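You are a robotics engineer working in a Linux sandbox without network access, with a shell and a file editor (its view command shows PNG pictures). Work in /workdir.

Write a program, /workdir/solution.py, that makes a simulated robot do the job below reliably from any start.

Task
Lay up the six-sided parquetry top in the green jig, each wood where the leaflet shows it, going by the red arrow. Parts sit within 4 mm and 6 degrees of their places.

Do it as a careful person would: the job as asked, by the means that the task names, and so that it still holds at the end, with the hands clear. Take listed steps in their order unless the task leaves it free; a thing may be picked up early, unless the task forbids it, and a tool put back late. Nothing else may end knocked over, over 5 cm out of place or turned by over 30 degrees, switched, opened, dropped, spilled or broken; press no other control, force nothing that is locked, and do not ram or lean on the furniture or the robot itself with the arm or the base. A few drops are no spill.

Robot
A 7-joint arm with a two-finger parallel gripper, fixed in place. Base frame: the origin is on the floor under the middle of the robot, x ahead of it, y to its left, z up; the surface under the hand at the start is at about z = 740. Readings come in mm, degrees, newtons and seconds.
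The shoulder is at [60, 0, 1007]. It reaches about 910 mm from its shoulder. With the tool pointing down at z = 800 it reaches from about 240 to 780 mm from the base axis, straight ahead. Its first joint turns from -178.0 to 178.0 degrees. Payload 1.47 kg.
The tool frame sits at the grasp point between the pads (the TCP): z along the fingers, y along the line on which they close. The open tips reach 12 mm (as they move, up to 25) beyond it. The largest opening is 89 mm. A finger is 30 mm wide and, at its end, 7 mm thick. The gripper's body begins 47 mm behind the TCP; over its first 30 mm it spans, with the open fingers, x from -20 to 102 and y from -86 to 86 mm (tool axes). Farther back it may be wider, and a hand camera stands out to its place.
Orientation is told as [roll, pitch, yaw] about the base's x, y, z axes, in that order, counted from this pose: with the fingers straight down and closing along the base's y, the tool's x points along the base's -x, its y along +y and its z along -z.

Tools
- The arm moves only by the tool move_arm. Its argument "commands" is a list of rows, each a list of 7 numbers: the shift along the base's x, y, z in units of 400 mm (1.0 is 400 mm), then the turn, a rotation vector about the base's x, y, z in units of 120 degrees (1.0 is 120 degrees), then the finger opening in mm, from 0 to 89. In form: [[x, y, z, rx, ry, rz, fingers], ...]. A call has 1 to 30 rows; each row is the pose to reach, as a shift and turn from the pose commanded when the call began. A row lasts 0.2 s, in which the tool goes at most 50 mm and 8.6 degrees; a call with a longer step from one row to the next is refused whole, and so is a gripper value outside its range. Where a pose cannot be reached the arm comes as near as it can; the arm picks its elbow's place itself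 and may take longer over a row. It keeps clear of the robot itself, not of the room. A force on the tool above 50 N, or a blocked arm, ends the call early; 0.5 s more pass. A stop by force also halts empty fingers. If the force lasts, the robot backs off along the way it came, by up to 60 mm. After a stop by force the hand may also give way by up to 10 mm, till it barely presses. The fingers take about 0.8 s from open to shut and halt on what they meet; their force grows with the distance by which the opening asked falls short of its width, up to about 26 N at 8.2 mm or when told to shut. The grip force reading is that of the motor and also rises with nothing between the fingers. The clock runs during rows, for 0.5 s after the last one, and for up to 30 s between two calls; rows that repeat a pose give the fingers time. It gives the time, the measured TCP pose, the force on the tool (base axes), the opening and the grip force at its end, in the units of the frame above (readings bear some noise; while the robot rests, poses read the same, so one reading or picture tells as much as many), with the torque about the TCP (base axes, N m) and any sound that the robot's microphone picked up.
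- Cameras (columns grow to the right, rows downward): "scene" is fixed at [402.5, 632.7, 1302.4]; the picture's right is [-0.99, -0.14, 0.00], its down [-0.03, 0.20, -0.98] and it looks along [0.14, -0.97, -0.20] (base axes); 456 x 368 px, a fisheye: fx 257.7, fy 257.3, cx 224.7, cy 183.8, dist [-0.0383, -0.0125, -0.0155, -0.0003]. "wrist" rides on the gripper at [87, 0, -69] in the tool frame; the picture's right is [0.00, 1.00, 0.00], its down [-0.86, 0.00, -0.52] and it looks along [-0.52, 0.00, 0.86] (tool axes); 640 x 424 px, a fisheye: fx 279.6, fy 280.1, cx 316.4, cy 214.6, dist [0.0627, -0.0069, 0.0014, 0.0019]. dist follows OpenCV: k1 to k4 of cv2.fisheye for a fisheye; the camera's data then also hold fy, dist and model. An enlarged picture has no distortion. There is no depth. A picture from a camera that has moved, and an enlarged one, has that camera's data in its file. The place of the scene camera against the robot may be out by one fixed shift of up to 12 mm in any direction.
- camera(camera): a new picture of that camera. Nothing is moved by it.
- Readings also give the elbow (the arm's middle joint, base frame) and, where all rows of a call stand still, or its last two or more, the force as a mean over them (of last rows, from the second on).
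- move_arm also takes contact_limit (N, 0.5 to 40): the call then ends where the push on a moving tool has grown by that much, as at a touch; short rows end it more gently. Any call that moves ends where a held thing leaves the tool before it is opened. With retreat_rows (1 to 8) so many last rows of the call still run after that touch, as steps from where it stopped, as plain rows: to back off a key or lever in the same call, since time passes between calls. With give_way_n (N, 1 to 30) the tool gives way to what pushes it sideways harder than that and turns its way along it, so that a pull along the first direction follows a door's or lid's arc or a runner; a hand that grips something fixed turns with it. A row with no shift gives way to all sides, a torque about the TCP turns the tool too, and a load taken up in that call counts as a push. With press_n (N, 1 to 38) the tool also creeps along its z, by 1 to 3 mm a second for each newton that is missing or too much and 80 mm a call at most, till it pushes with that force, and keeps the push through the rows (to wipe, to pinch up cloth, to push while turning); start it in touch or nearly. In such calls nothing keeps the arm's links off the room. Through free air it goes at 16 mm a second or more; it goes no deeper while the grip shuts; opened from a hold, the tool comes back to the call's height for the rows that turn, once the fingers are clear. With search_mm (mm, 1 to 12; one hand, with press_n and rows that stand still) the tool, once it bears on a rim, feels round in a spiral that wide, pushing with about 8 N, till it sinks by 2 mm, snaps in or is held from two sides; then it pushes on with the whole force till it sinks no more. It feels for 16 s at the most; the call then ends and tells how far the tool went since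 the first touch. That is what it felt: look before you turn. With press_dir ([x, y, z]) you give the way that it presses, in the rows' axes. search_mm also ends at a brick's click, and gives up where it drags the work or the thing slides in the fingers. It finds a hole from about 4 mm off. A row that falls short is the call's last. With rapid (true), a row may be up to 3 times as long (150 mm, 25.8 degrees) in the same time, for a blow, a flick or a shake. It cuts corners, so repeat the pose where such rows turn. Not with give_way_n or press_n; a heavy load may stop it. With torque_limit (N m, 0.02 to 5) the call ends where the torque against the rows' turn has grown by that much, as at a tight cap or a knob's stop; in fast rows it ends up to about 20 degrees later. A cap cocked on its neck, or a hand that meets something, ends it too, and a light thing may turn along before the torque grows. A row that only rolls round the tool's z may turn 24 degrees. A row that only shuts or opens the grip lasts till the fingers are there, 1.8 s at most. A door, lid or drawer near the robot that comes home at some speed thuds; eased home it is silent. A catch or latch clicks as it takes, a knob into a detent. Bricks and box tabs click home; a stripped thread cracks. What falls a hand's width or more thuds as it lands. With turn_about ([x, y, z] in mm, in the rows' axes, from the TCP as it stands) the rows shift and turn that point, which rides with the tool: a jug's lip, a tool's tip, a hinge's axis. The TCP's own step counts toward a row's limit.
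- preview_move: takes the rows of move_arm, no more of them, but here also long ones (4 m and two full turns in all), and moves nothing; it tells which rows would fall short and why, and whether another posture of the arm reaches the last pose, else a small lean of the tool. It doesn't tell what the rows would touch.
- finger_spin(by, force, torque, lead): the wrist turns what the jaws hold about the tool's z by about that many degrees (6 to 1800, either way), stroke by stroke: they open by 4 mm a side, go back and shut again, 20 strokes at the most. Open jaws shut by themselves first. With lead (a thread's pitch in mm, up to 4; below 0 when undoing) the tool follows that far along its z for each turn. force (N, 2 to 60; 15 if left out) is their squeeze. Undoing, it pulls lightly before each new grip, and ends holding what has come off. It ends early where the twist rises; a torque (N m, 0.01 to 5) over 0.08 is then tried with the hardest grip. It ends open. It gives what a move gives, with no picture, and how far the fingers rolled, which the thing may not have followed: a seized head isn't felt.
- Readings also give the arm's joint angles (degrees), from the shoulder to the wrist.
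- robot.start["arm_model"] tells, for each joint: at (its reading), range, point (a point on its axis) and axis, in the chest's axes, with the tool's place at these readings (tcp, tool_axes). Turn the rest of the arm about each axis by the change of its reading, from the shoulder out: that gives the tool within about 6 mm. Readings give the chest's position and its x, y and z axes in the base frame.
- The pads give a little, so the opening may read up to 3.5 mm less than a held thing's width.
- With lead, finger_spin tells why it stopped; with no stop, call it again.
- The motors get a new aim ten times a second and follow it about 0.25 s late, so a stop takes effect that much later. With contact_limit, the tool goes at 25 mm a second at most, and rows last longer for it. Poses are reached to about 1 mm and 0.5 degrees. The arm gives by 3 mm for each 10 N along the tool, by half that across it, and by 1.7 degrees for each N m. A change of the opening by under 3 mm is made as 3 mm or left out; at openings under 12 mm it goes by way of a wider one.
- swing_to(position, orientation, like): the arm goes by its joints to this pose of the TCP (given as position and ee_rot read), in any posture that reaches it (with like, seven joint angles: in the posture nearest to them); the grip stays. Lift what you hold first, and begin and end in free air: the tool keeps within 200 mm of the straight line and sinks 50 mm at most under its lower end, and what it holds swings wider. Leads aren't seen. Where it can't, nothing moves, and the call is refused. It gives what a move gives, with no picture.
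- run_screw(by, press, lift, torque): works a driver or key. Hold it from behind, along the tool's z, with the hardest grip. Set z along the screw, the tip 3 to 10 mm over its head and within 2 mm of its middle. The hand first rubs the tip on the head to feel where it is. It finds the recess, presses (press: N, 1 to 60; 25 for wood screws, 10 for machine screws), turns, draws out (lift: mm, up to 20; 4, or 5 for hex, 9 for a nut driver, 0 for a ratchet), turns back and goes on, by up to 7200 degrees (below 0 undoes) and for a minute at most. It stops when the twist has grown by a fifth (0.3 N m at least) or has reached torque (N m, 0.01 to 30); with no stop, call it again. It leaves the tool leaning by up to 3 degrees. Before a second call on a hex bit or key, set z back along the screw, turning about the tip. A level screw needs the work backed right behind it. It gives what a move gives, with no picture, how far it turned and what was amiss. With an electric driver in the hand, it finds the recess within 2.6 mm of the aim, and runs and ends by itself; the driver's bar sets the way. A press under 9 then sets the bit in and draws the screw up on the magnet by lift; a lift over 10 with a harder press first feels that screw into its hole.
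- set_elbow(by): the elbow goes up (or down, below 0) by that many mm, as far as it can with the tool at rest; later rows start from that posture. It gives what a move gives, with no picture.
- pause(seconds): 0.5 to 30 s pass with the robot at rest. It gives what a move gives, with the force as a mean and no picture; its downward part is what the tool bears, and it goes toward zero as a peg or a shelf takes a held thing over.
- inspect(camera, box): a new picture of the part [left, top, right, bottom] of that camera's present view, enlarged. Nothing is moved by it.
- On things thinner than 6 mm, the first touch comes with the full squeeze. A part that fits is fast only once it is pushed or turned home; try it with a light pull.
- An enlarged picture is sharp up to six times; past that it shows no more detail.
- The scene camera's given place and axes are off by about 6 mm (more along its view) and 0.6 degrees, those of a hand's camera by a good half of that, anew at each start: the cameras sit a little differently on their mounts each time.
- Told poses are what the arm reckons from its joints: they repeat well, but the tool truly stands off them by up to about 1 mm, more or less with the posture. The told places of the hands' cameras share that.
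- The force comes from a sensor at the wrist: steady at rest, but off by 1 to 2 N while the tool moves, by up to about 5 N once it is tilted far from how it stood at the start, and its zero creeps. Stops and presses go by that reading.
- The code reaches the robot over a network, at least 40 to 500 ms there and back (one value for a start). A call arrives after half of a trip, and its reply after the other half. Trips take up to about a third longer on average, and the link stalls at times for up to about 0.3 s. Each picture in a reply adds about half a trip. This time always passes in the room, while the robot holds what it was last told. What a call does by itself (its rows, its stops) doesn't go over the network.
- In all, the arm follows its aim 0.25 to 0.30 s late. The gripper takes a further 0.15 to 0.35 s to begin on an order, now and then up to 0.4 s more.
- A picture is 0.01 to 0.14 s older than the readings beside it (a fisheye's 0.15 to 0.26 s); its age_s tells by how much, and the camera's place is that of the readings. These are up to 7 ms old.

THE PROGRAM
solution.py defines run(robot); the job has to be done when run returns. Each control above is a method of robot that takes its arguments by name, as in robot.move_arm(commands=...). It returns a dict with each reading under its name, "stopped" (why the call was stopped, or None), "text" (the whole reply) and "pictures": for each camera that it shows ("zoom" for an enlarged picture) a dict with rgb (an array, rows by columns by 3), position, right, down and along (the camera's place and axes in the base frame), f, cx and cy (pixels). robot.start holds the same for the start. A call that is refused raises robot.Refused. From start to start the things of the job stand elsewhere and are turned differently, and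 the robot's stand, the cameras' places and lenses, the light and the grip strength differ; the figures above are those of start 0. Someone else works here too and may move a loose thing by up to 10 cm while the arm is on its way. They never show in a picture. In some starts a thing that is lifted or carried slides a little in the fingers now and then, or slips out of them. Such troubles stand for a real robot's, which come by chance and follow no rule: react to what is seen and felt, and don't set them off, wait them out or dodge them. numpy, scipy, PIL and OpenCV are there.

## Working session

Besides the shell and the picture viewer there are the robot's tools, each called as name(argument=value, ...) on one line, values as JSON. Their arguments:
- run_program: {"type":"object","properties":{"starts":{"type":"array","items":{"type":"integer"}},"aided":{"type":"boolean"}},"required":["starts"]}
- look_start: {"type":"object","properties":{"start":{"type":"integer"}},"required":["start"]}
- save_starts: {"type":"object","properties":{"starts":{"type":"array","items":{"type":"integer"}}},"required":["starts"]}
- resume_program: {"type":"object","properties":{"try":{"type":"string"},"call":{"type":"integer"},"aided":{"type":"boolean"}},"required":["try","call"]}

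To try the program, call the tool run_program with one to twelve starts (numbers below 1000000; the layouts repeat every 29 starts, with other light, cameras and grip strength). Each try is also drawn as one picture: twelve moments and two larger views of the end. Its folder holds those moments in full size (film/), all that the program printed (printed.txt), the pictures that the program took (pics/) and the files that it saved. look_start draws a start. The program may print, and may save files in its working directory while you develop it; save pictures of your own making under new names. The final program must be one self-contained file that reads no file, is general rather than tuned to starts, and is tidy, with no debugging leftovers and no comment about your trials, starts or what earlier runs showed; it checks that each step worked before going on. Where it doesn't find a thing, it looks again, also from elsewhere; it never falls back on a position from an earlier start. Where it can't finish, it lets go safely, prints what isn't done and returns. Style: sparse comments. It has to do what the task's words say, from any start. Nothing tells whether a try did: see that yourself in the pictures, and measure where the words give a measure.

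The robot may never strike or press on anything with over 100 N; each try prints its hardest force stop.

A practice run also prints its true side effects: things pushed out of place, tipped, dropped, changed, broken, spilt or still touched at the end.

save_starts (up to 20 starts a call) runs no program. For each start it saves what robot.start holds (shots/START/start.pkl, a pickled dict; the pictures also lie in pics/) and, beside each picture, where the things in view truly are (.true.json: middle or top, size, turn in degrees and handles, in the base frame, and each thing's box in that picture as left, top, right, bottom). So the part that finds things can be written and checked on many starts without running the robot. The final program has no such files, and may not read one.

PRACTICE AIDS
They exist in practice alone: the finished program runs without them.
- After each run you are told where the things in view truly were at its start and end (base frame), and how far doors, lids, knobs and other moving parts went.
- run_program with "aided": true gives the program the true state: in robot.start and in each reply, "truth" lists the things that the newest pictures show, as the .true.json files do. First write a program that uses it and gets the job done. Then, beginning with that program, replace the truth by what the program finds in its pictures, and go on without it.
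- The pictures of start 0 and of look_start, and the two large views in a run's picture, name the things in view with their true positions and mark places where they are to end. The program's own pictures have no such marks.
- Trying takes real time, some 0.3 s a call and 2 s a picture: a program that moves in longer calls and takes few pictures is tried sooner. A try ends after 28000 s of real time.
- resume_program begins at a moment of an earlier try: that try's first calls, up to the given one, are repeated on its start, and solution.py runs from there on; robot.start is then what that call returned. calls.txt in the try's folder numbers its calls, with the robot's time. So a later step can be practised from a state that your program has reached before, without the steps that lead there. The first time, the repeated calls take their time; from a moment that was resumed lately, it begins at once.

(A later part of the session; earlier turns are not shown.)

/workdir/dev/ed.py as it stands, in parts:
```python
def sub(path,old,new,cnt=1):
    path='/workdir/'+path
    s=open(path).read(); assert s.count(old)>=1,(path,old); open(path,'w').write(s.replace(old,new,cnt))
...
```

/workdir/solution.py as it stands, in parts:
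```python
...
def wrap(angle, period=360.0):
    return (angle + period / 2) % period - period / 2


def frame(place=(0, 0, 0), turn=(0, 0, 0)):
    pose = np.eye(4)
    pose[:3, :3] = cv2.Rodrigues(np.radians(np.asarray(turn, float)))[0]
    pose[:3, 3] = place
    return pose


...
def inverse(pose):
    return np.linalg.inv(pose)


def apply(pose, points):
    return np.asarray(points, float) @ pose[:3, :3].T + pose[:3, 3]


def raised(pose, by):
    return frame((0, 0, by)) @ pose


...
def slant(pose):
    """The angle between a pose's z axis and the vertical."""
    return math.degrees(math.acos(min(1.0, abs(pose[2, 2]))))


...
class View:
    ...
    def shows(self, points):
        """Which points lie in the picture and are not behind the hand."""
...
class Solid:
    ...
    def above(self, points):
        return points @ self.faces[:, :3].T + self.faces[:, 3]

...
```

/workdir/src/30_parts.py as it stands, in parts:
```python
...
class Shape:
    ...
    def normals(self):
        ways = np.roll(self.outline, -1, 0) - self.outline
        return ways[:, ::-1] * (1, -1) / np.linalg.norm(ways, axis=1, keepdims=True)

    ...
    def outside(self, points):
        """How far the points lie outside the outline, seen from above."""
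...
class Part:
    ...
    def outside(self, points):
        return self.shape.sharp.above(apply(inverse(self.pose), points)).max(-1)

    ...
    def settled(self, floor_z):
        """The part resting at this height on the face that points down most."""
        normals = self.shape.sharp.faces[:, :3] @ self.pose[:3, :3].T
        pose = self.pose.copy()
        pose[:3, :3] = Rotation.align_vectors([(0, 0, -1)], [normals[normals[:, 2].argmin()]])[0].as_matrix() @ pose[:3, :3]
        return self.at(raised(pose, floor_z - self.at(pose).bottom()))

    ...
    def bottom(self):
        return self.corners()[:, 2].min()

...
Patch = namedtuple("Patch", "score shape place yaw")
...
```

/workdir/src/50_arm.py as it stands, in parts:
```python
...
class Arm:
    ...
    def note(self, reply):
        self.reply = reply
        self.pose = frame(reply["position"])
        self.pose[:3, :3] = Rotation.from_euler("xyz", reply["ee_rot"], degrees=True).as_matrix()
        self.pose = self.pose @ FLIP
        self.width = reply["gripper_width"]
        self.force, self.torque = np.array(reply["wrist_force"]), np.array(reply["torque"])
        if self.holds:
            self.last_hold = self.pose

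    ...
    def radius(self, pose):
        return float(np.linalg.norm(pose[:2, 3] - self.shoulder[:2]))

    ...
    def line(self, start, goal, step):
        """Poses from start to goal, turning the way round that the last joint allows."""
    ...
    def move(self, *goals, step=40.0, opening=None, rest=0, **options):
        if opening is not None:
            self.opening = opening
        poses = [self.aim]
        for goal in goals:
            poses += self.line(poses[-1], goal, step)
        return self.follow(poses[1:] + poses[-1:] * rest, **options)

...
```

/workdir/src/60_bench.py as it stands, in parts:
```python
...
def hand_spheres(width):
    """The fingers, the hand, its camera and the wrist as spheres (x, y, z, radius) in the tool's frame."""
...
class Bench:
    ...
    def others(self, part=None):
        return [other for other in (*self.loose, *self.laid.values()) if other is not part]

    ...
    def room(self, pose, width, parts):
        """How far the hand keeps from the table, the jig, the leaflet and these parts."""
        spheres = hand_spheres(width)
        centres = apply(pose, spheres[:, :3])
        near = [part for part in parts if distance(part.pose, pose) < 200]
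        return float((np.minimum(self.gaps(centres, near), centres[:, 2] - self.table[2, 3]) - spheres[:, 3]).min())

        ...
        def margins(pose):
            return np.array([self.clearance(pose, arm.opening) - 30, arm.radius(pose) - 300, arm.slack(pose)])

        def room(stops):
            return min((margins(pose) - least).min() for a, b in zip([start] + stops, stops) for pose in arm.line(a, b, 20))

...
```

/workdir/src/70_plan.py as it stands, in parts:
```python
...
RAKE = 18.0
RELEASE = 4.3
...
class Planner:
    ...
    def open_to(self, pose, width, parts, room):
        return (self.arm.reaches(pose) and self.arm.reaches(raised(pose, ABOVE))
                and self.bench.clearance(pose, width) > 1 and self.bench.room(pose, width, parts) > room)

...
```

```bash
cd /workdir && cat src/70_plan.py src/80_job.py; cat dev/rec.py
```

```text
# ---------------------------------------------------------------- planning

ABOVE = 60.0
HOVER = 34.0
RAKE = 18.0
RELEASE = 4.3
FINGER = 7.3
UP = np.array([0.0, 0.0, 1.0])

# The hand comes down against `up` to `start`, grips `across` (or only pushes, if None) and goes to `end`.
Move = namedtuple("Move", "cost part start up across opening end slot", defaults=(None, None, None))


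def pinches(part, pitches, offsets, rises):
    """Ways to take a part by two parallel faces, the easiest first."""
    moves = []
    for (normal, across), side in itertools.product(part.shape.grips, (1, -1)):
        closing = side * part.pose[:3, :3] @ normal
        roll = math.degrees(math.asin(np.clip(closing[2], -1, 1)))
        if abs(roll) > 46:
            continue
        base = level(part.pose[:3, 3], heading(closing) - 90) @ frame(turn=(roll, 0, 0))
        to_tool = frame((0, 0, tip_reach(across))) @ FLIP
        moves += [Move(abs(roll) + abs(pitch) + abs(offset) + 2 * rise, part,
                       base @ frame((offset, 0, rise), (0, pitch, 0)) @ to_tool, base[:3, 2], across)
                  for pitch, offset, rise in itertools.product(pitches, offsets, rises)]
    return sorted(moves, key=lambda move: move.cost)


def pad_area(move):
    """How much (mm²) of the worse placed pad lies on the part."""
    to_part = inverse(move.part.pose) @ move.start
    pads = [[(x, side * (move.across / 2 - 0.3), tip_reach(move.across) - back)
             for x in range(-14, 15, 4) for back in range(1, 25, 2)] for side in (-1, 1)]
    return 8 * (move.part.shape.solid.above(apply(to_part, pads)).max(-1) < 0).sum(1).min()


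def release_pose(move):
    """A cost, and the tool's pose from a spot of the table at which the held part lies flat or will fall flat."""
    part, spheres, options = move.part, hand_spheres(move.across + RELEASE), []
    axis = np.cross(part.pose[:3, 2] * math.copysign(1, part.pose[2, 2]), UP)
    for tilt in np.arange(0, min(slant(part.pose), 35) + 1, 5):
        turn = frame(turn=axis / (np.linalg.norm(axis) + 1e-9) * (slant(part.pose) - tilt)) @ frame(-part.pose[:3, 3])
        bottom = part.at(turn @ part.pose).bottom()
        lowest = min(bottom, (apply(turn @ move.start, spheres[:, :3])[:, 2] - spheres[:, 3]).min())
        options.append((tilt + 10 * (bottom - lowest), raised(turn @ move.start, -lowest)))
    return min(options, key=lambda option: option[0])


def cheapest(moves):
    return min(moves, key=lambda move: move.cost, default=None)


class Planner:
    """Chooses what to do with which part."""

    def __init__(self, arm, bench):
        self.arm, self.bench = arm, bench
        self.failures = []

    def effort(self, move):
        """The move with the costs of getting there, of a strained wrist and of having failed before."""
        arm = self.arm
        away = arm.off(raised(move.start, ABOVE))
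        strain = max(abs(arm.wrist(move.start)), abs(arm.wrist(move.end)), 80) - 80
        failed = sum(apart(move.start, pose) < 12 for pose in self.failures)
        return move._replace(cost=move.cost + min(away / 4, 10) + strain / 5 + arm.radius(move.start) / 40 + 15 * failed)

    def open_to(self, pose, width, parts, room):
        return (self.arm.reaches(pose) and self.arm.reaches(raised(pose, ABOVE))
                and self.bench.clearance(pose, width) > 1 and self.bench.room(pose, width, parts) > room)

    def with_opening(self, move):
        """The move with the widest useful opening that fits among the other things, or None."""
        if not self.arm.reaches(move.start) or pad_area(move) < 90:
            return None
        others = self.bench.others(move.part)
        for spare in (14, 9, 5):
            if all(self.open_to(frame(back * move.up) @ move.start, move.across + spare, others, 1.8) for back in (0, 12)):
                return move._replace(opening=move.across + spare, cost=move.cost + 2 * (14 - spare))
        return None

    def release_height(self, end, across):
        """How far above its seat a part must be let go, so that the fingers stay off its neighbours."""
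        others = list(self.bench.laid.values())
        return next((height for height in np.arange(0.5, THICK, 0.5)
                     if self.bench.room(raised(end, height), across + RELEASE, others) > 1.2), THICK)

    def lay(self, parts, slots):
        """Straight from where it lies into a slot."""
        moves = []
        for part in parts:
            grasps = filter(None, map(self.with_opening, pinches(part, [0], (0, -6, 6, -12, 12), [0])))
            for move, slot, turn in itertools.product(grasps, slots, part.shape.turns):
                end = self.bench.jig @ slot.pose @ level((0, 0, 0), turn) @ inverse(part.pose) @ move.start
                if self.arm.reaches(end):
                    moves.append(self.effort(move._replace(end=end, slot=slot)))
        laid = list(self.bench.laid.values())
        return cheapest(move._replace(cost=move.cost + 6 * (self.bench.room(move.end, move.across + RELEASE, laid) < 1.2))
                        for move in sorted(moves, key=lambda move: move.cost)[:60]
                        if self.bench.clearance(move.end, move.opening) > 3)

    def tidy(self, tolerance):
        """A push with the back of a finger on the side of a laid part that stands out farthest, or None."""
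        sides = []
        for slot, part in self.bench.laid.items():
            seat = self.bench.seat(slot, part)
            ring = apply(inverse(seat) @ part.pose, part.shape.ring(0, 0))[:, :2] - part.shape.outline
            for side, normal in enumerate(part.shape.normals):
                ends = ring[[side, (side + 1) % 4]] @ normal
                if ends.max() > tolerance:
                    sides.append((ends, side, slot))
        pushes = (self.push(*entry) for entry in sorted(sides, key=lambda entry: -entry[0].max()))
        return next(filter(None, pushes), None)

    def push(self, ends, side, slot):
        bench, part = self.bench, self.bench.laid[slot]
        seat = bench.seat(slot, part)
        first, second = apply(seat, part.shape.ring(0, 2)[[side, (side + 1) % 4]])
        length, outward = np.linalg.norm(second - first), heading(second - first) - 90
        slope = (ends[1] - ends[0]) / length
        best_offset = np.clip((ends[1] - ends[0]) / ends.max(), -1, 1) * max(length / 2 - 15, 0)
        moved = (part.pose - seat)[:3, 3]
        options = sorted(itertools.product(np.linspace(-0.3, 0.3, 11) * length, (-30, 0, 30)),
                         key=lambda option: abs(option[0] - best_offset) - 3 * moved @ unit(outward + option[1]))
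        for room, (offset, skew) in itertools.product((2.2, 1.4), options):
            place = ((first + second) / 2 + offset * unit(outward + 90) + FINGER * unit(outward) + tip_reach(0) * UP)
            back = (ends.mean() + slope * offset + 15 * abs(slope) + 2.5) / unit(skew)[0] * unit(outward + skew)
            moves = [Move(0, part, hand(place + back, yaw), UP, None, 0, hand(place, yaw), slot)
                     for yaw in (outward - 90, outward + 90)]
            move = cheapest(map(self.effort, moves))
            if self.open_to(move.start, 0, bench.others(), room) and bench.room(move.end, 0, bench.others(part)) > -0.3:
                return move
        return None

    def shift(self, parts):
        """To a free spot within easy reach, where it lies flat."""
        moves = []
        for part in parts:
            ways = pinches(part, range(-50, 51, 10), (0, -8, 8, -16, 16, -26, 26, -36, 36), (0, 3, 6, 10, 16))
            grasps = itertools.islice(filter(None, map(self.with_opening, ways)), 6 + round(slant(part.pose)))
            grasps = [move._replace(cost=move.cost + release_pose(move)[0]) for move in grasps]
            grasps = sorted(grasps, key=lambda move: move.cost)[:6]
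            moves += [self.effort(move) for move in map(self.with_spot, grasps) if move]
        return cheapest(moves)

    def with_spot(self, move):
        """The move with an end at which the part can be let go on the table, or None."""
        arm, bench, part = self.arm, self.bench, move.part
        others = bench.others(part)
        spots = grid(*[np.arange(-640, 641, 20.0)] * 2).reshape(-1, 3)
        spots = spots[abs(np.linalg.norm(spots, axis=1) - 480) < 150] + (*arm.shoulder[:2], bench.table[2, 3] + 4)
        spots = spots[bench.on_table(spots)]
        crowding = np.maximum(part.shape.outline.max() + 25 - bench.gaps(spots, others), 0)
        spots = spots[np.argsort(np.linalg.norm(spots - part.pose[:3, 3], axis=1) + 30 * crowding)]
        _, tool = release_pose(move)
        ends = [level((*spot[:2], bench.table[2, 3]), turn) @ tool
                for spot in spots[:120:4] for turn in sorted(range(-180, 180, 20), key=abs)]
        for end in sorted(ends, key=arm.twists):
            if (self.open_to(raised(end, 2), move.across + RELEASE, others, 1.5)
                    and (part.shape is LOZENGE or abs(arm.wrist(end)) > 30)
                    and all(map(arm.reaches, arm.line(raised(move.start, 45), raised(end, 45), 30)))):
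                return move._replace(end=end, slot=None)
        return None

    def rake(self, parts):
        """Pushed along, where it is too far, too near or too hemmed in to be gripped."""
        moves = []
        for part, turn in itertools.product(parts, range(0, 360, 15)):
            way = unit(self.arm.bearing(part.pose) + turn)
            cost, length = self.rake_length(part, way)
            if length:
                moves += itertools.islice(self.rakes(part, way, cost, length), 2)
        return cheapest(map(self.effort, moves))

    def rakes(self, part, way, cost, length):
        offsets = (0, -12, 12, -28, 28, -40, 40) if part.shape is STRIP else (0, -10, 10)
        for offset, tilt, yaw in itertools.product(offsets, (0, 20, -20, 32, 44, 54), (0, 180)):
            start = hand((0, 0, 0), heading(way) + yaw, tilt)
            start[:3, 3] = apply(part.pose, (offset, 0, 0)) - tip_reach(RAKE) * start[:3, 2]
            if not self.arm.reaches(start):
                continue
            start = self.behind(part, way, start)
            # Pushed near its end, a strip only swings round.
            end = frame((length + 5 if abs(offset) < 15 else min(length, 70)) * way) @ start
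            if (self.open_to(start, RAKE, self.bench.others(), 2)
                    and all(self.open_to(between(start, end, share), RAKE, [], 2) for share in (0.3, 0.6, 1))):
                yield Move(cost + abs(tilt) / 3 + abs(offset), part, start, UP, None, RAKE, end)

    def rake_length(self, part, way):
        bench, options = self.bench, [(math.inf, 0)]
        others, struck = bench.others(part), 0
        for length in range(10, 190, 10):
            moved = frame(length * way) @ part.pose
            rim = apply(moved, part.shape.solid.points) * (1, 1, 0) + (0, 0, part.bottom() + 4)
            if bench.gaps(rim, []).min() < min(length / 10 - 2, 8) or not bench.on_table(moved[:3, 3]):
                break
            gap = bench.gaps(rim, others).min()
            struck += gap < 0
            strain = max(abs(self.arm.radius(moved) - 480) - 210, 0)
            if length >= 40:
                options.append((length / 10 + 5 * struck + np.clip(16 - gap, 0, 16) + strain, length))
        return min(options)

    def behind(self, part, way, pose):
        """The pose, moved so that the finger tips stand just behind the part."""
        tips = hand_spheres(RAKE)
        tips = tips[tips[:, 3] == 0, :3]
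        pose = raised(pose, part.bottom() + 5 + slant(pose) / 7 - apply(pose, tips)[:, 2].min())
        while part.shape.sharp.above(apply(inverse(part.pose) @ pose, tips)).max(-1).min() < 3:
            pose[:3, 3] -= way
        return pose


# ---------------------------------------------------------------- the job

class Job:
    def __init__(self, robot):
        self.arm = Arm(robot)
        self.bench = Bench(self.arm)
        self.planner = Planner(self.arm, self.bench)
        self.setbacks = (Trouble, robot.Refused)
        self.move = self.held = None
        self.pressed, self.attempts, self.pushes = set(), Counter(), 0

    def prepare(self):
        bench = self.bench
        bench.find_jig()
        if not (bench.measure_jig() or bench.measure_jig()):
            raise Trouble("the jig could not be measured")
        bench.read_leaflet()
        for round_number in range(3):
            bench.survey(round_number)
            if not bench.missing():
                return

    def undone(self):
        bench = self.bench
        done = self.pressed.intersection(bench.laid).difference(bench.askew())
        return [slot for slot in bench.slots if slot not in done]

    def lay_up(self):
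        """Works till all parts are laid true and pressed home, or till many steps have led no further."""
        fewest, patience = math.inf, 0
        while self.undone():
            if len(self.undone()) < fewest:
                fewest, patience = len(self.undone()), 48
            if patience <= 0:
                raise Trouble("nothing leads any further")
            try:
                self.step()
                patience -= 1
            except self.setbacks as trouble:
                dbg("TROUBLE", trouble)
                patience -= 4
                with contextlib.suppress(*self.setbacks):
                    self.recover()
            self.pressed &= set(self.bench.laid)

    def step(self):
        self.move, self.arm.last_hold = None, self.arm.pose
        if self.arm.wound:
            dbg("WOUND")
            self.bench.unwind()
        unproven = [slot for slot in self.bench.laid if slot not in self.pressed]
        if unproven and not self.bench.strays():
            self.press_home(unproven[0])
            return
        move = self.move = self.choose()
        self.arm.last_hold = move.start
        dbg("MOVE", move.part.kind, ("lay" if move.slot else "shift") if move.across else "tidy" if move.slot else "rake", round(move.cost), six(move.part.pose), "r", round(self.arm.radius(move.part.pose)), "lean", slant(move.start), "open", move.opening)
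        if move.across:
            self.pick_up(move)
            (self.lay if move.slot else self.set_down)(move)
        else:
            (self.tidy if move.slot else self.rake)(move)

    def plan(self):
        bench, planner = self.bench, self.planner
        kind = next((slot.kind for slot in bench.open_slots()), "part")
        slots = [slot for slot in bench.open_slots() if slot.kind == kind]
        parts = [part for part in bench.loose if part.kind == kind and bench.lies_flat(part)]
        askew = [bench.laid[slot] for slot in bench.askew() if self.attempts[slot] < 2]
        move = (planner.shift(bench.strays()) or planner.rake(bench.strays())
                or planner.tidy(1.4 + 0.1 * self.pushes) or planner.shift(askew)
                or planner.lay(parts, slots) or planner.shift(parts) or planner.rake(parts))
        if move is None:
            raise Trouble(f"no {kind} can be got at")
        return move

    def choose(self):
        """Goes over the next part and returns the move that a fresh look at it bears out."""
        arm, bench = self.arm, self.bench
        move = self.plan()
        for _ in range(8):
            above = raised(move.start, ABOVE)
            on_table = bench.lies_flat(move.part)
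            opening = 80 if on_table and bench.clearance(above, 80) > 3 else move.opening
            if not bench.travel(above, opening=opening, rest=1):
                self.planner.failures.append(move.start)
                bench.unwind()
            elif not on_table:
                return move
            else:
                bench.update(arm.look(), move.part.pose[:3, 3], 130)
                if bench.missing():
                    dbg("GONE", dict(bench.missing()))
                    self.planner.failures.append(move.start)
                    bench.look_round(move.part.pose[:3, 3])
            move = self.plan()
            if arm.off(raised(move.start, ABOVE)) < 20:
                return move
        raise Trouble("the parts are not where they seem to be")

    def reach_down(self, move):
        arm = self.arm
        arm.move(frame(28 * move.up) @ move.start, step=15, opening=move.opening, rest=1)
        arm.move(move.start, step=5, contact_limit=4)
        if arm.off(move.start) > 3:
            raise Trouble("the fingers met something on the way down")

    def push(self, move, step, back_off):
        arm = self.arm
        self.reach_down(move)
        arm.move(move.end, step=step, contact_limit=9)
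        dbg("pushed", (arm.pose - move.end)[:3, 3] @ move.end[:3, 1] * np.sign((move.start - move.end)[:3, 3] @ move.end[:3, 1]), distance(move.start, move.end))
        arm.move(between(arm.aim, move.start, back_off / max(distance(arm.aim, move.start), back_off)))
        arm.rise(ABOVE)

    def rake(self, move):
        self.bench.forget(move.part)
        self.push(move, step=7, back_off=6)
        self.bench.look_round(self.arm.pose[:3, 3])

    def tidy(self, move):
        self.pushes += 1
        error = self.bench.sight_jig(self.arm.look()) @ inverse(self.bench.jig)
        self.push(move._replace(start=error @ move.start, end=error @ move.end), step=1, back_off=2)
        self.check_jig()

    def check_jig(self):
        self.bench.check_jig()
        if self.bench.missing():
            raise Trouble("a laid part is out of its place")

    def pick_up(self, move):
        arm = self.arm
        self.reach_down(move)
        arm.grip(0)
        if abs(arm.width - move.across) > 3:
            arm.grip(move.opening)
            raise Trouble("the grip missed")
        self.bench.forget(move.part)
        self.bench.balked.clear()
        self.held = inverse(move.start) @ move.part.pose
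        lift = max(self.bench.jig[2, 3] + HOVER + 4 - move.part.bottom(), 16)
        self.carry(arm.move(frame(8 * move.up) @ arm.aim, raised(arm.aim, lift), step=20))

    def carry(self, arrived=True):
        if not self.arm.holds:
            raise Trouble("a part slipped out of the fingers")
        if not arrived:
            raise Trouble("the arm was stopped on its way")

    def put_down(self, move):
        arm, bench = self.arm, self.bench
        self.carry(bench.travel(raised(move.end, HOVER + BOARD_THICK + 4), step=30))
        self.carry(arm.move(raised(move.end, 26), step=20))
        arm.move(raised(move.end, -1.5), step=4, contact_limit=3)
        self.carry(arm.reply["stopped"] or arm.off(move.end) < 6)
        arm.grip(move.across + RELEASE)
        # Drawn back level, the upper finger tips a leaning part over.
        arm.move(frame((*-24 * arm.aim[:2, 2], 4)) @ arm.aim, step=6)
        arm.rise(ABOVE)

    def set_down(self, move):
        self.put_down(move)
        self.bench.look_round((move.end @ self.held)[:3, 3])
        if self.bench.on_board(move.part.pose[:3, 3], 40):
            self.check_jig()

    def measure_hold(self, part):
        """Looks where the part truly sits in the fingers."""
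        arm = self.arm
        expected = part.at(arm.pose @ self.held)
        view = arm.look(apply(expected.pose, part.shape.ring(12, 0)))
        keep("held", P=expected.pose, kind=part.kind)
        part = fit_held(view, expected)
        dbg("held", six(inverse(arm.pose) @ part.pose @ inverse(expected.pose) @ arm.pose), part.merit)
        if part.merit < 0.62:
            raise Trouble("a part sits badly in the fingers")
        self.held = inverse(arm.pose) @ part.pose
        return part

    def lay(self, move):
        arm, bench = self.arm, self.bench
        seat = inverse(bench.jig) @ move.end @ self.held
        self.pushes = 0
        self.attempts[move.slot] += 1
        self.carry(bench.travel(raised(move.end, HOVER + 8), step=30))
        if not (self.insert(move, seat) or self.insert(move, seat)):
            raise Trouble(f"a {move.part.kind} did not go in")
        if move.part.shape is STRIP:
            arm.move(frame(-1.2 * (bench.jig @ seat)[:3, 1]) @ arm.aim, step=0.6, contact_limit=3)
        if (arm.pose @ self.held)[2, 3] > bench.jig[2, 3] + THICK / 2 + 4:
            # Barely opened, the pads guide the part down.
            arm.grip(move.across + 1.2)
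        arm.grip(move.across + RELEASE)
        arm.rise(bench.jig[2, 3] + THICK + 45 - arm.pose[2, 3])
        bench.laid[move.slot] = move.part.at(bench.jig @ seat)
        self.press_home(move.slot)

    def insert(self, move, seat):
        """Lowers the held part into its seat as far as the fingers have room; True if it went in."""
        arm, bench = self.arm, self.bench
        self.carry(arm.move(raised(bench.jig @ seat @ inverse(self.held), HOVER), step=10, rest=1))
        part = self.measure_hold(move.part)
        jig = bench.sight_jig(arm.look(), [part])
        end = jig @ seat @ inverse(self.held)
        height = self.planner.release_height(bench.jig @ seat @ inverse(self.held), move.across)
        if height > 16:
            raise Trouble("the part sits too low in the fingers")
        self.carry(arm.move(raised(end, THICK + 8), raised(end, THICK + 2), step=4))
        dbg("err", (arm.pose @ self.held - end @ self.held)[:2, 3], turn_between(end, arm.pose), "jig", (jig - bench.jig)[:2, 3], "low", height)
        arm.move(raised(end, THICK), raised(end, height), step=2, contact_limit=10)
        self.carry()
        dbg("in", (arm.pose @ self.held - end @ self.held)[:3, 3], turn_between(end, arm.pose), arm.force, arm.torque)
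        return arm.pose[2, 3] - end[2, 3] < height + 2.5

    def press_home(self, slot):
        arm, bench = self.arm, self.bench
        part = bench.laid[slot]
        flush = hand(part.pose[:3, 3] + (THICK / 2 + tip_reach(0)) * UP, yaw_and_lean(arm.pose)[0])
        if distance(arm.pose, flush) > 25:
            bench.travel(raised(flush, ABOVE), opening=0)
        arm.move(raised(flush, 18), opening=0, rest=2)
        arm.move(raised(flush, -7), step=3, contact_limit=4)
        dbg("seat", arm.pose[2, 3] - flush[2, 3])
        if arm.pose[2, 3] > flush[2, 3] + 1:
            arm.move(raised(flush, -6), step=2, contact_limit=16)
            dbg("seat2", arm.pose[2, 3] - flush[2, 3])
        proud = arm.pose[2, 3] - flush[2, 3]
        arm.rise(40)
        if not -4 < proud < 1.5:
            del bench.laid[slot]
            bench.balked.add(slot)
            raise Trouble(f"a {part.kind} did not seat")
        self.pressed.add(slot)
        self.check_jig()

    def recover(self):
        """Empties the hand and finds out where things have got to."""
        arm, bench, move = self.arm, self.bench, self.move
        bench.unfound = Counter()
        if move:
            self.planner.failures.append(move.start)
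            bench.loose = [part for part in bench.loose if part is not move.part]
        if not self.put_aside():
            self.let_go()
            here, before = arm.pose, arm.last_hold
            for share in np.linspace(0, 1, round(distance(here, before) / 160) + 1):
                if bench.missing():
                    bench.seek_strays(between(here, before, share)[:3, 3])
        bench.look_round(arm.last_hold[:3, 3])
        bench.check_jig()
        if bench.missing():
            bench.seek_strays(bench.jig[:3, 3])

    def put_aside(self):
        """Puts what the hand holds on a free spot of the table; True if that was done."""
        arm, move = self.arm, self.move
        with contextlib.suppress(*self.setbacks):
            self.carry()
            self.carry(arm.rise(20))
            aside = self.planner.with_spot(move._replace(part=move.part.at(arm.pose @ self.held), start=arm.pose))
            if aside:
                self.put_down(aside)
                return True
        return False

    def let_go(self):
        """Sets down what the hand still holds, and lifts the hand clear."""
        arm = self.arm
        if arm.holds:
            arm.move(raised(arm.aim, self.bench.table[2, 3] + 28 - arm.aim[2, 3]), step=5, contact_limit=3)
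            arm.grip(min(arm.width + 8, 89))
        arm.rise(np.clip(TABLE_Z + 150 - arm.pose[2, 3], 0, ABOVE))


def run(robot):
    job = Job(robot)
    try:
        job.prepare()
        job.lay_up()
    except job.setbacks as trouble:
        with contextlib.suppress(*job.setbacks):
            job.let_go()
        left = Counter(slot.kind for slot in job.undone())
        undone = ", ".join(f"{count} {kind}" for kind, count in left.items()) or "all parts"
        print(f"Stopped because {trouble}. Not laid: {undone}.")


import pickle as _pk, time as _time
MAXCALLS=1300
CHAOS=globals().get('CHAOS',0)
def _chaos(s,name,k):
    if not CHAOS or name!='move_arm' or s.last is None: return None
    c=k['commands']
    if c[0][6]!=0 or s.last['gripper_width']<10 or s.last['grasp_force']<10 or s.n-s.dropped<45: return None
    if s.rng.random()>CHAOS*len(c)*(0.3 if 'contact_limit' in k else 1): return None
    j=max(s.rng.integers(len(c)),s.rng.integers(len(c)))
    w=s.last['gripper_width']+10
    rows=[r[:6]+[w if i>=j else 0] for i,r in enumerate(c[:j+2])]
    s.r.move_arm(**dict(k,commands=rows))
    s.r.move_arm(commands=[[0,0,0.06,0,0,0,w]])
    r=s.r.move_arm(commands=[[0,0,0,0,0,0,0]]*2)
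    s.dropped=s.n;dbg('CHAOS',j,len(c))
    return dict(r,stopped='chaos')
def near_truth(part):
    T=_R.truth
    if not T: return None
    T=[t for t in (T['things'] if isinstance(T,dict) else T) if part.kind in t['name']]
    t=min(T,key=lambda t:np.linalg.norm(np.array(t['centre'])-part.pose[:3,3]),default=None)
    return t and (t['centre'],t['yaw'],t['tilt'])
class _Rec:
    truth=None;last=None;dropped=0
    def __init__(s, robot):
        s.r=robot; s.start=robot.start; s.Refused=robot.Refused; s.n=0; s.rng=np.random.default_rng(int(abs(robot.start['pictures']['wrist']['rgb'].astype(int).sum())))
        s.f=open('log.txt','w'); s.p=open('calls.pkl','wb'); _pk.dump(('start',{},robot.start),s.p)
    def __getattr__(s,name):
        def call(**k):
            s.n+=1
            if s.n>MAXCALLS: raise SystemExit('too many calls')
            try: r=_chaos(s,name,k) or getattr(s.r,name)(**k)
            except s.Refused as e:
                dbg('REFUSED',name,e); _pk.dump((name,k,str(e)),s.p); raise
            s.truth=r.get('truth') or getattr(s.__class__,'truth',None)
            if 'position' in r: s.last=r
            q=dict(r); q['pictures']={c:dict(p,rgb=cv2.imencode('.jpg',p['rgb'],[cv2.IMWRITE_JPEG_QUALITY,97,cv2.IMWRITE_JPEG_SAMPLING_FACTOR,cv2.IMWRITE_JPEG_SAMPLING_FACTOR_444])[1]) for c,p in r.get('pictures',{}).items()}
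            _pk.dump((name,k,q),s.p); s.p.flush()
            if 'position' in r:
                print('   ',s.n,name,len(k.get('commands',[])),{a:b for a,b in k.items() if a not in('commands','position','orientation','like')} or '',r['time_s'],r['position'],r['ee_rot'],'F',r['wrist_force'],'T',r['torque'],'w',r['gripper_width'],r['grasp_force'],'q',[round(v) for v in r['joint angles']],(r['stopped'] or '')[:110],file=s.f,flush=True)
            else: print('   ',s.n,name,k.get('box',''),r['text'][:200] if name=='preview_move' else '',file=s.f,flush=True)
            return r
        return call
def dbg(*a):
    print(f'#{_R.n}',*[np.round(x,2).tolist() if isinstance(x,(np.ndarray,float,np.floating)) else x for x in a],file=_R.f,flush=True)
def six(T): return np.r_[T[:3,3],turn_between(np.eye(4),T)]
def keep(tag,**k):
    _pk.dump(('keep',dict(k,tag=tag,n=_R.n),None),_R.p)
_run=run
def run(robot):
    global _R
    _R=_Rec(robot); t=_time.time()
    _run(_R)
    _R.p.flush()
    dbg('END real',_time.time()-t,'cpu',_time.process_time())
```

```bash
cd /workdir && cp -r src src_bak_final0 && cat > dev/mkfinal.py <<'EOF'
import glob, re
text = "".join(open(p).read() for p in sorted(glob.glob("/workdir/src/*.py")))
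lines = [l for l in text.split("\n") if not re.match(r"\s*(dbg|keep)\(", l)]
text = "\n".join(l.rstrip() for l in lines).rstrip() + "\n"
assert not re.search(r"\b(dbg|keep|six|near_truth|truth)\(", text)
open("/workdir/solution.py", "w").write(text)
compile(text, "solution.py", "exec")
for n, l in enumerate(text.split("\n"), 1):
    if len(l) > 120:
        print("LONG", n, len(l), l)
print(len(text.split("\n")), "lines")
EOF
python3 dev/mkfinal.py; python3 -m pyflakes solution.py 2>&1 | head; python3 - <<'EOF'
import ast, re, collections
t=open('/workdir/solution.py').read()
tree=ast.parse(t)
names=set()
for n in ast.walk(tree):
    if isinstance(n,(ast.FunctionDef,ast.ClassDef)): names.add(n.name)
    elif isinstance(n,ast.Name) and isinstance(n.ctx,ast.Store): names.add(n.id)
    elif isinstance(n,ast.Attribute) and isinstance(n.ctx,ast.Store): names.add(n.attr)
    elif isinstance(n,ast.alias): names.add(n.asname or n.name)
    elif isinstance(n,ast.arg): names.add(n.arg)
loads=collections.Counter()
for n in ast.walk(tree):
    if isinstance(n,ast.Name) and isinstance(n.ctx,ast.Load): loads[n.id]+=1
    elif isinstance(n,ast.Attribute) and isinstance(n.ctx,ast.Load): loads[n.attr]+=1
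print('never loaded:',sorted(x for x in names if not loads[x]))
# unused locals/args per function
for f in ast.walk(tree):
    if isinstance(f,ast.FunctionDef):
        st={n.id for n in ast.walk(f) if isinstance(n,ast.Name) and isinstance(n.ctx,ast.Store)}|{a.arg for a in f.args.args}
        ld={n.id for n in ast.walk(f) if isinstance(n,ast.Name) and isinstance(n.ctx,ast.Load)}
        u=st-ld-{'_'}
        if u: print(f.name,u)
EOF
grep -n "#" solution.py
```

```text
LONG 468 124         pose[:3, :3] = Rotation.align_vectors([(0, 0, -1)], [normals[normals[:, 2].argmin()]])[0].as_matrix() @ pose[:3, :3]
LONG 604 122         patches += [Patch(score, shape, place, yaw) for score, place, yaw in zip(best[peaks], points[peaks], yaws[peaks])]
LONG 654 121         self.gaps = np.array([cv2.distanceTransform(np.uint8(~edges | (abs(wrap(runs - way, 180)) > 16)), cv2.DIST_L2, 3)
LONG 667 128         """For each pose and edge point: its weight, if so many faces are turned to the eye, its pixel and how well it shows."""
LONG 727 128     for count, rolls, within, rounds in ((1500, 1, 4, 12), (600, 1, 3, 25), (150, 1, 2, 40), (5, 12, 1.6, 70), (12, 1, 1, 150)):
LONG 1080 124             return min((margins(pose) - least).min() for a, b in zip([start] + stops, stops) for pose in arm.line(a, b, 20))
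LONG 1349 121         return move._replace(cost=move.cost + min(away / 4, 10) + strain / 5 + arm.radius(move.start) / 40 + 15 * failed)
LONG 1361 123             if all(self.open_to(frame(back * move.up) @ move.start, move.across + spare, others, 1.8) for back in (0, 12)):
LONG 1381 122         return cheapest(move._replace(cost=move.cost + 6 * (self.bench.room(move.end, move.across + RELEASE, laid) < 1.2))
1772 lines
python3.13: No module named pyflakes
never loaded: ['_', '__init__', 'run', 'torque']
behind {'self'}
21:# The jig's frame: origin in the middle of the board's top, x the way the arrow points.
35:# ---------------------------------------------------------------- geometry
122:# ---------------------------------------------------------------- pictures
139:        # The told axes are finer than the tool's; the place is tied to the TCP, as the fingers are.
313:# ---------------------------------------------------------------- the jig
393:# ---------------------------------------------------------------- the parts
493:        # A side's lower edge is often lost in its shadow, and its upper edge may be lit like the face.
643:# ---------------------------------------------------------------- parts that have fallen
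736:# ---------------------------------------------------------------- the leaflet
738:# The leaflet's frame: origin in the middle of its foot, x into the card. PLAN maps the jig onto its plan view.
791:    # Two triangles make one lozenge where no joint is drawn between them.
808:# ---------------------------------------------------------------- the arm
912:            # Rows count from the commanded pose, which is never told: the readings in free air track it.
976:# ---------------------------------------------------------------- the bench
1276:        # The closed border shows the middle better than the fences, which lie lower.
1283:# ---------------------------------------------------------------- planning
1292:# The hand comes down against `up` to `start`, grips `across` (or only pushes, if None) and goes to `end`.
1466:            # Pushed near its end, a strip only swings round.
1497:# ---------------------------------------------------------------- the job
1649:        # Drawn back level, the upper finger tips a leaning part over.
1681:            # Barely opened, the pads guide the part down.
```

```bash
cd /workdir && cat dev/ed.py && python3 - <<'EOF'
exec(open('/workdir/dev/ed.py').read())
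sub('src/30_parts.py','''        pose = self.pose.copy()
        pose[:3, :3] = Rotation.align_vectors([(0, 0, -1)], [normals[normals[:, 2].argmin()]])[0].as_matrix() @ pose[:3, :3]
''','''        turn, _ = Rotation.align_vectors([(0, 0, -1)], [normals[normals[:, 2].argmin()]])
        pose = self.pose.copy()
        pose[:3, :3] = turn.as_matrix() @ pose[:3, :3]
''',1)
sub('src/30_parts.py','''        patches += [Patch(score, shape, place, yaw) for score, place, yaw in zip(best[peaks], points[peaks], yaws[peaks])]
''','''        patches += [Patch(score, shape, place, yaw)
                    for score, place, yaw in zip(best[peaks], points[peaks], yaws[peaks])]
''',1)
sub('src/35_strays.py','''        self.gaps = np.array([cv2.distanceTransform(np.uint8(~edges | (abs(wrap(runs - way, 180)) > 16)), cv2.DIST_L2, 3)
                              for way in range(0, 180, 15)])
''','''        blanks = [np.uint8(~edges | (abs(wrap(runs - way, 180)) > 16)) for way in range(0, 180, 15)]
        self.gaps = np.array([cv2.distanceTransform(blank, cv2.DIST_L2, 3) for blank in blanks])
''',1)
sub('src/35_strays.py','''"""For each pose and edge point: its weight, if so many faces are turned to the eye, its pixel and how well it shows."""''',
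'''"""For each pose and edge point: its weight, its pixel and how well it shows."""''',1)
sub('src/35_strays.py','''    for count, rolls, within, rounds in ((1500, 1, 4, 12), (600, 1, 3, 25), (150, 1, 2, 40), (5, 12, 1.6, 70), (12, 1, 1, 150)):
''','''    for count, rolls, within, rounds in ((1500, 1, 4, 12), (600, 1, 3, 25), (150, 1, 2, 40),
                                         (5, 12, 1.6, 70), (12, 1, 1, 150)):
''',1)
sub('src/60_bench.py','''            return min((margins(pose) - least).min() for a, b in zip([start] + stops, stops) for pose in arm.line(a, b, 20))
''','''            legs = zip([start] + stops, stops)
            return min((margins(pose) - least).min() for leg in legs for pose in arm.line(*leg, 20))
''',1)
sub('src/70_plan.py','''        return move._replace(cost=move.cost + min(away / 4, 10) + strain / 5 + arm.radius(move.start) / 40 + 15 * failed)
''','''        extra = min(away / 4, 10) + strain / 5 + arm.radius(move.start) / 40 + 15 * failed
        return move._replace(cost=move.cost + extra)
''',1)
sub('src/70_plan.py','''        others = self.bench.others(move.part)
        for spare in (14, 9, 5):
            if all(self.open_to(frame(back * move.up) @ move.start, move.across + spare, others, 1.8) for back in (0, 12)):
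''','''        others = self.bench.others(move.part)
        way_in = [frame(back * move.up) @ move.start for back in (0, 12)]
        for spare in (14, 9, 5):
            if all(self.open_to(pose, move.across + spare, others, 1.8) for pose in way_in):
''',1)
sub('src/70_plan.py','''        """Straight from where it lies into a slot."""
        moves = []
''','''        """Straight from where it lies into a slot."""
        def hemmed_in(move):
            return self.bench.room(move.end, move.across + RELEASE, self.bench.laid.values()) < 1.2

        moves = []
''',1)
sub('src/70_plan.py','''        laid = list(self.bench.laid.values())
        return cheapest(move._replace(cost=move.cost + 6 * (self.bench.room(move.end, move.across + RELEASE, laid) < 1.2))
''','''        return cheapest(move._replace(cost=move.cost + 6 * hemmed_in(move))
''',1)
sub('src/70_plan.py','''
    def behind(self, part, way, pose):
        """The pose, moved so that the finger tips stand just behind the part."""
        tips = hand_spheres(RAKE)
        tips = tips[tips[:, 3] == 0, :3]
        pose = raised(pose, part.bottom() + 5 + slant(pose) / 7 - apply(pose, tips)[:, 2].min())
        while part.shape.sharp.above(apply(inverse(part.pose) @ pose, tips)).max(-1).min() < 3:
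            pose[:3, 3] -= way
        return pose
''','',1)
sub('src/70_plan.py','''def cheapest(moves):''','''def behind(part, way, pose):
    """The pose, moved so that the finger tips stand just behind the part."""
    tips = hand_spheres(RAKE)
    tips = tips[tips[:, 3] == 0, :3]
    pose = raised(pose, part.bottom() + 5 + slant(pose) / 7 - apply(pose, tips)[:, 2].min())
    while part.outside(apply(pose, tips)).min() < 3:
        pose[:3, 3] -= way
    return pose


def cheapest(moves):''',1)
sub('src/70_plan.py','start = self.behind(part, way, start)','start = behind(part, way, start)',1)
sub('src/50_arm.py','''        self.width = reply["gripper_width"]
        self.force, self.torque = np.array(reply["wrist_force"]), np.array(reply["torque"])
''','''        self.width, self.force = reply["gripper_width"], np.array(reply["wrist_force"])
''',1)
sub('src/80_job.py',', arm.force, arm.torque)',', arm.force)',1)
sub('src/80_job.py','''    except job.setbacks as trouble:
        with contextlib.suppress(*job.setbacks):''','''    except Exception as trouble:
        with contextlib.suppress(*job.setbacks):''',1)
EOF
sed -i 's/^text = "\\n".join(l.rstrip() for l in lines).*/&\ntext = text.replace("except self.setbacks as trouble:", "except self.setbacks:")/' dev/mkfinal.py && python3 dev/mkfinal.py && grep -n "setbacks" solution.py && sed -n '/^def behind/,/^class Planner/p' solution.py && tail -25 solution.py
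```

```text
def sub(path,old,new,cnt=1):
    path='/workdir/'+path
    s=open(path).read(); assert s.count(old)>=1,(path,old); open(path,'w').write(s.replace(old,new,cnt))
def cut(path,start,end,new):
    path='/workdir/'+path
    s=open(path).read(); i=s.index(start); j=s.index(end,i) if end else len(s); open(path,'w').write(s[:i]+new+s[j:])
1780 lines
1512:        self.setbacks = (Trouble, robot.Refused)
1543:            except self.setbacks:
1545:                with contextlib.suppress(*self.setbacks):
1751:        with contextlib.suppress(*self.setbacks):
1775:        with contextlib.suppress(*job.setbacks):
def behind(part, way, pose):
    """The pose, moved so that the finger tips stand just behind the part."""
    tips = hand_spheres(RAKE)
    tips = tips[tips[:, 3] == 0, :3]
    pose = raised(pose, part.bottom() + 5 + slant(pose) / 7 - apply(pose, tips)[:, 2].min())
    while part.outside(apply(pose, tips)).min() < 3:
        pose[:3, 3] -= way
    return pose


def cheapest(moves):
    return min(moves, key=lambda move: move.cost, default=None)


class Planner:
            if aside:
                self.put_down(aside)
                return True
        return False

    def let_go(self):
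        """Sets down what the hand still holds, and lifts the hand clear."""
        arm = self.arm
        if arm.holds:
            arm.move(raised(arm.aim, self.bench.table[2, 3] + 28 - arm.aim[2, 3]), step=5, contact_limit=3)
            arm.grip(min(arm.width + 8, 89))
        arm.rise(np.clip(TABLE_Z + 150 - arm.pose[2, 3], 0, ABOVE))


def run(robot):
    job = Job(robot)
    try:
        job.prepare()
        job.lay_up()
    except Exception as trouble:
        with contextlib.suppress(*job.setbacks):
            job.let_go()
        left = Counter(slot.kind for slot in job.undone())
        undone = ", ".join(f"{count} {kind}" for kind, count in left.items()) or "all parts"
        print(f"Stopped because {trouble}. Not laid: {undone}.")
```

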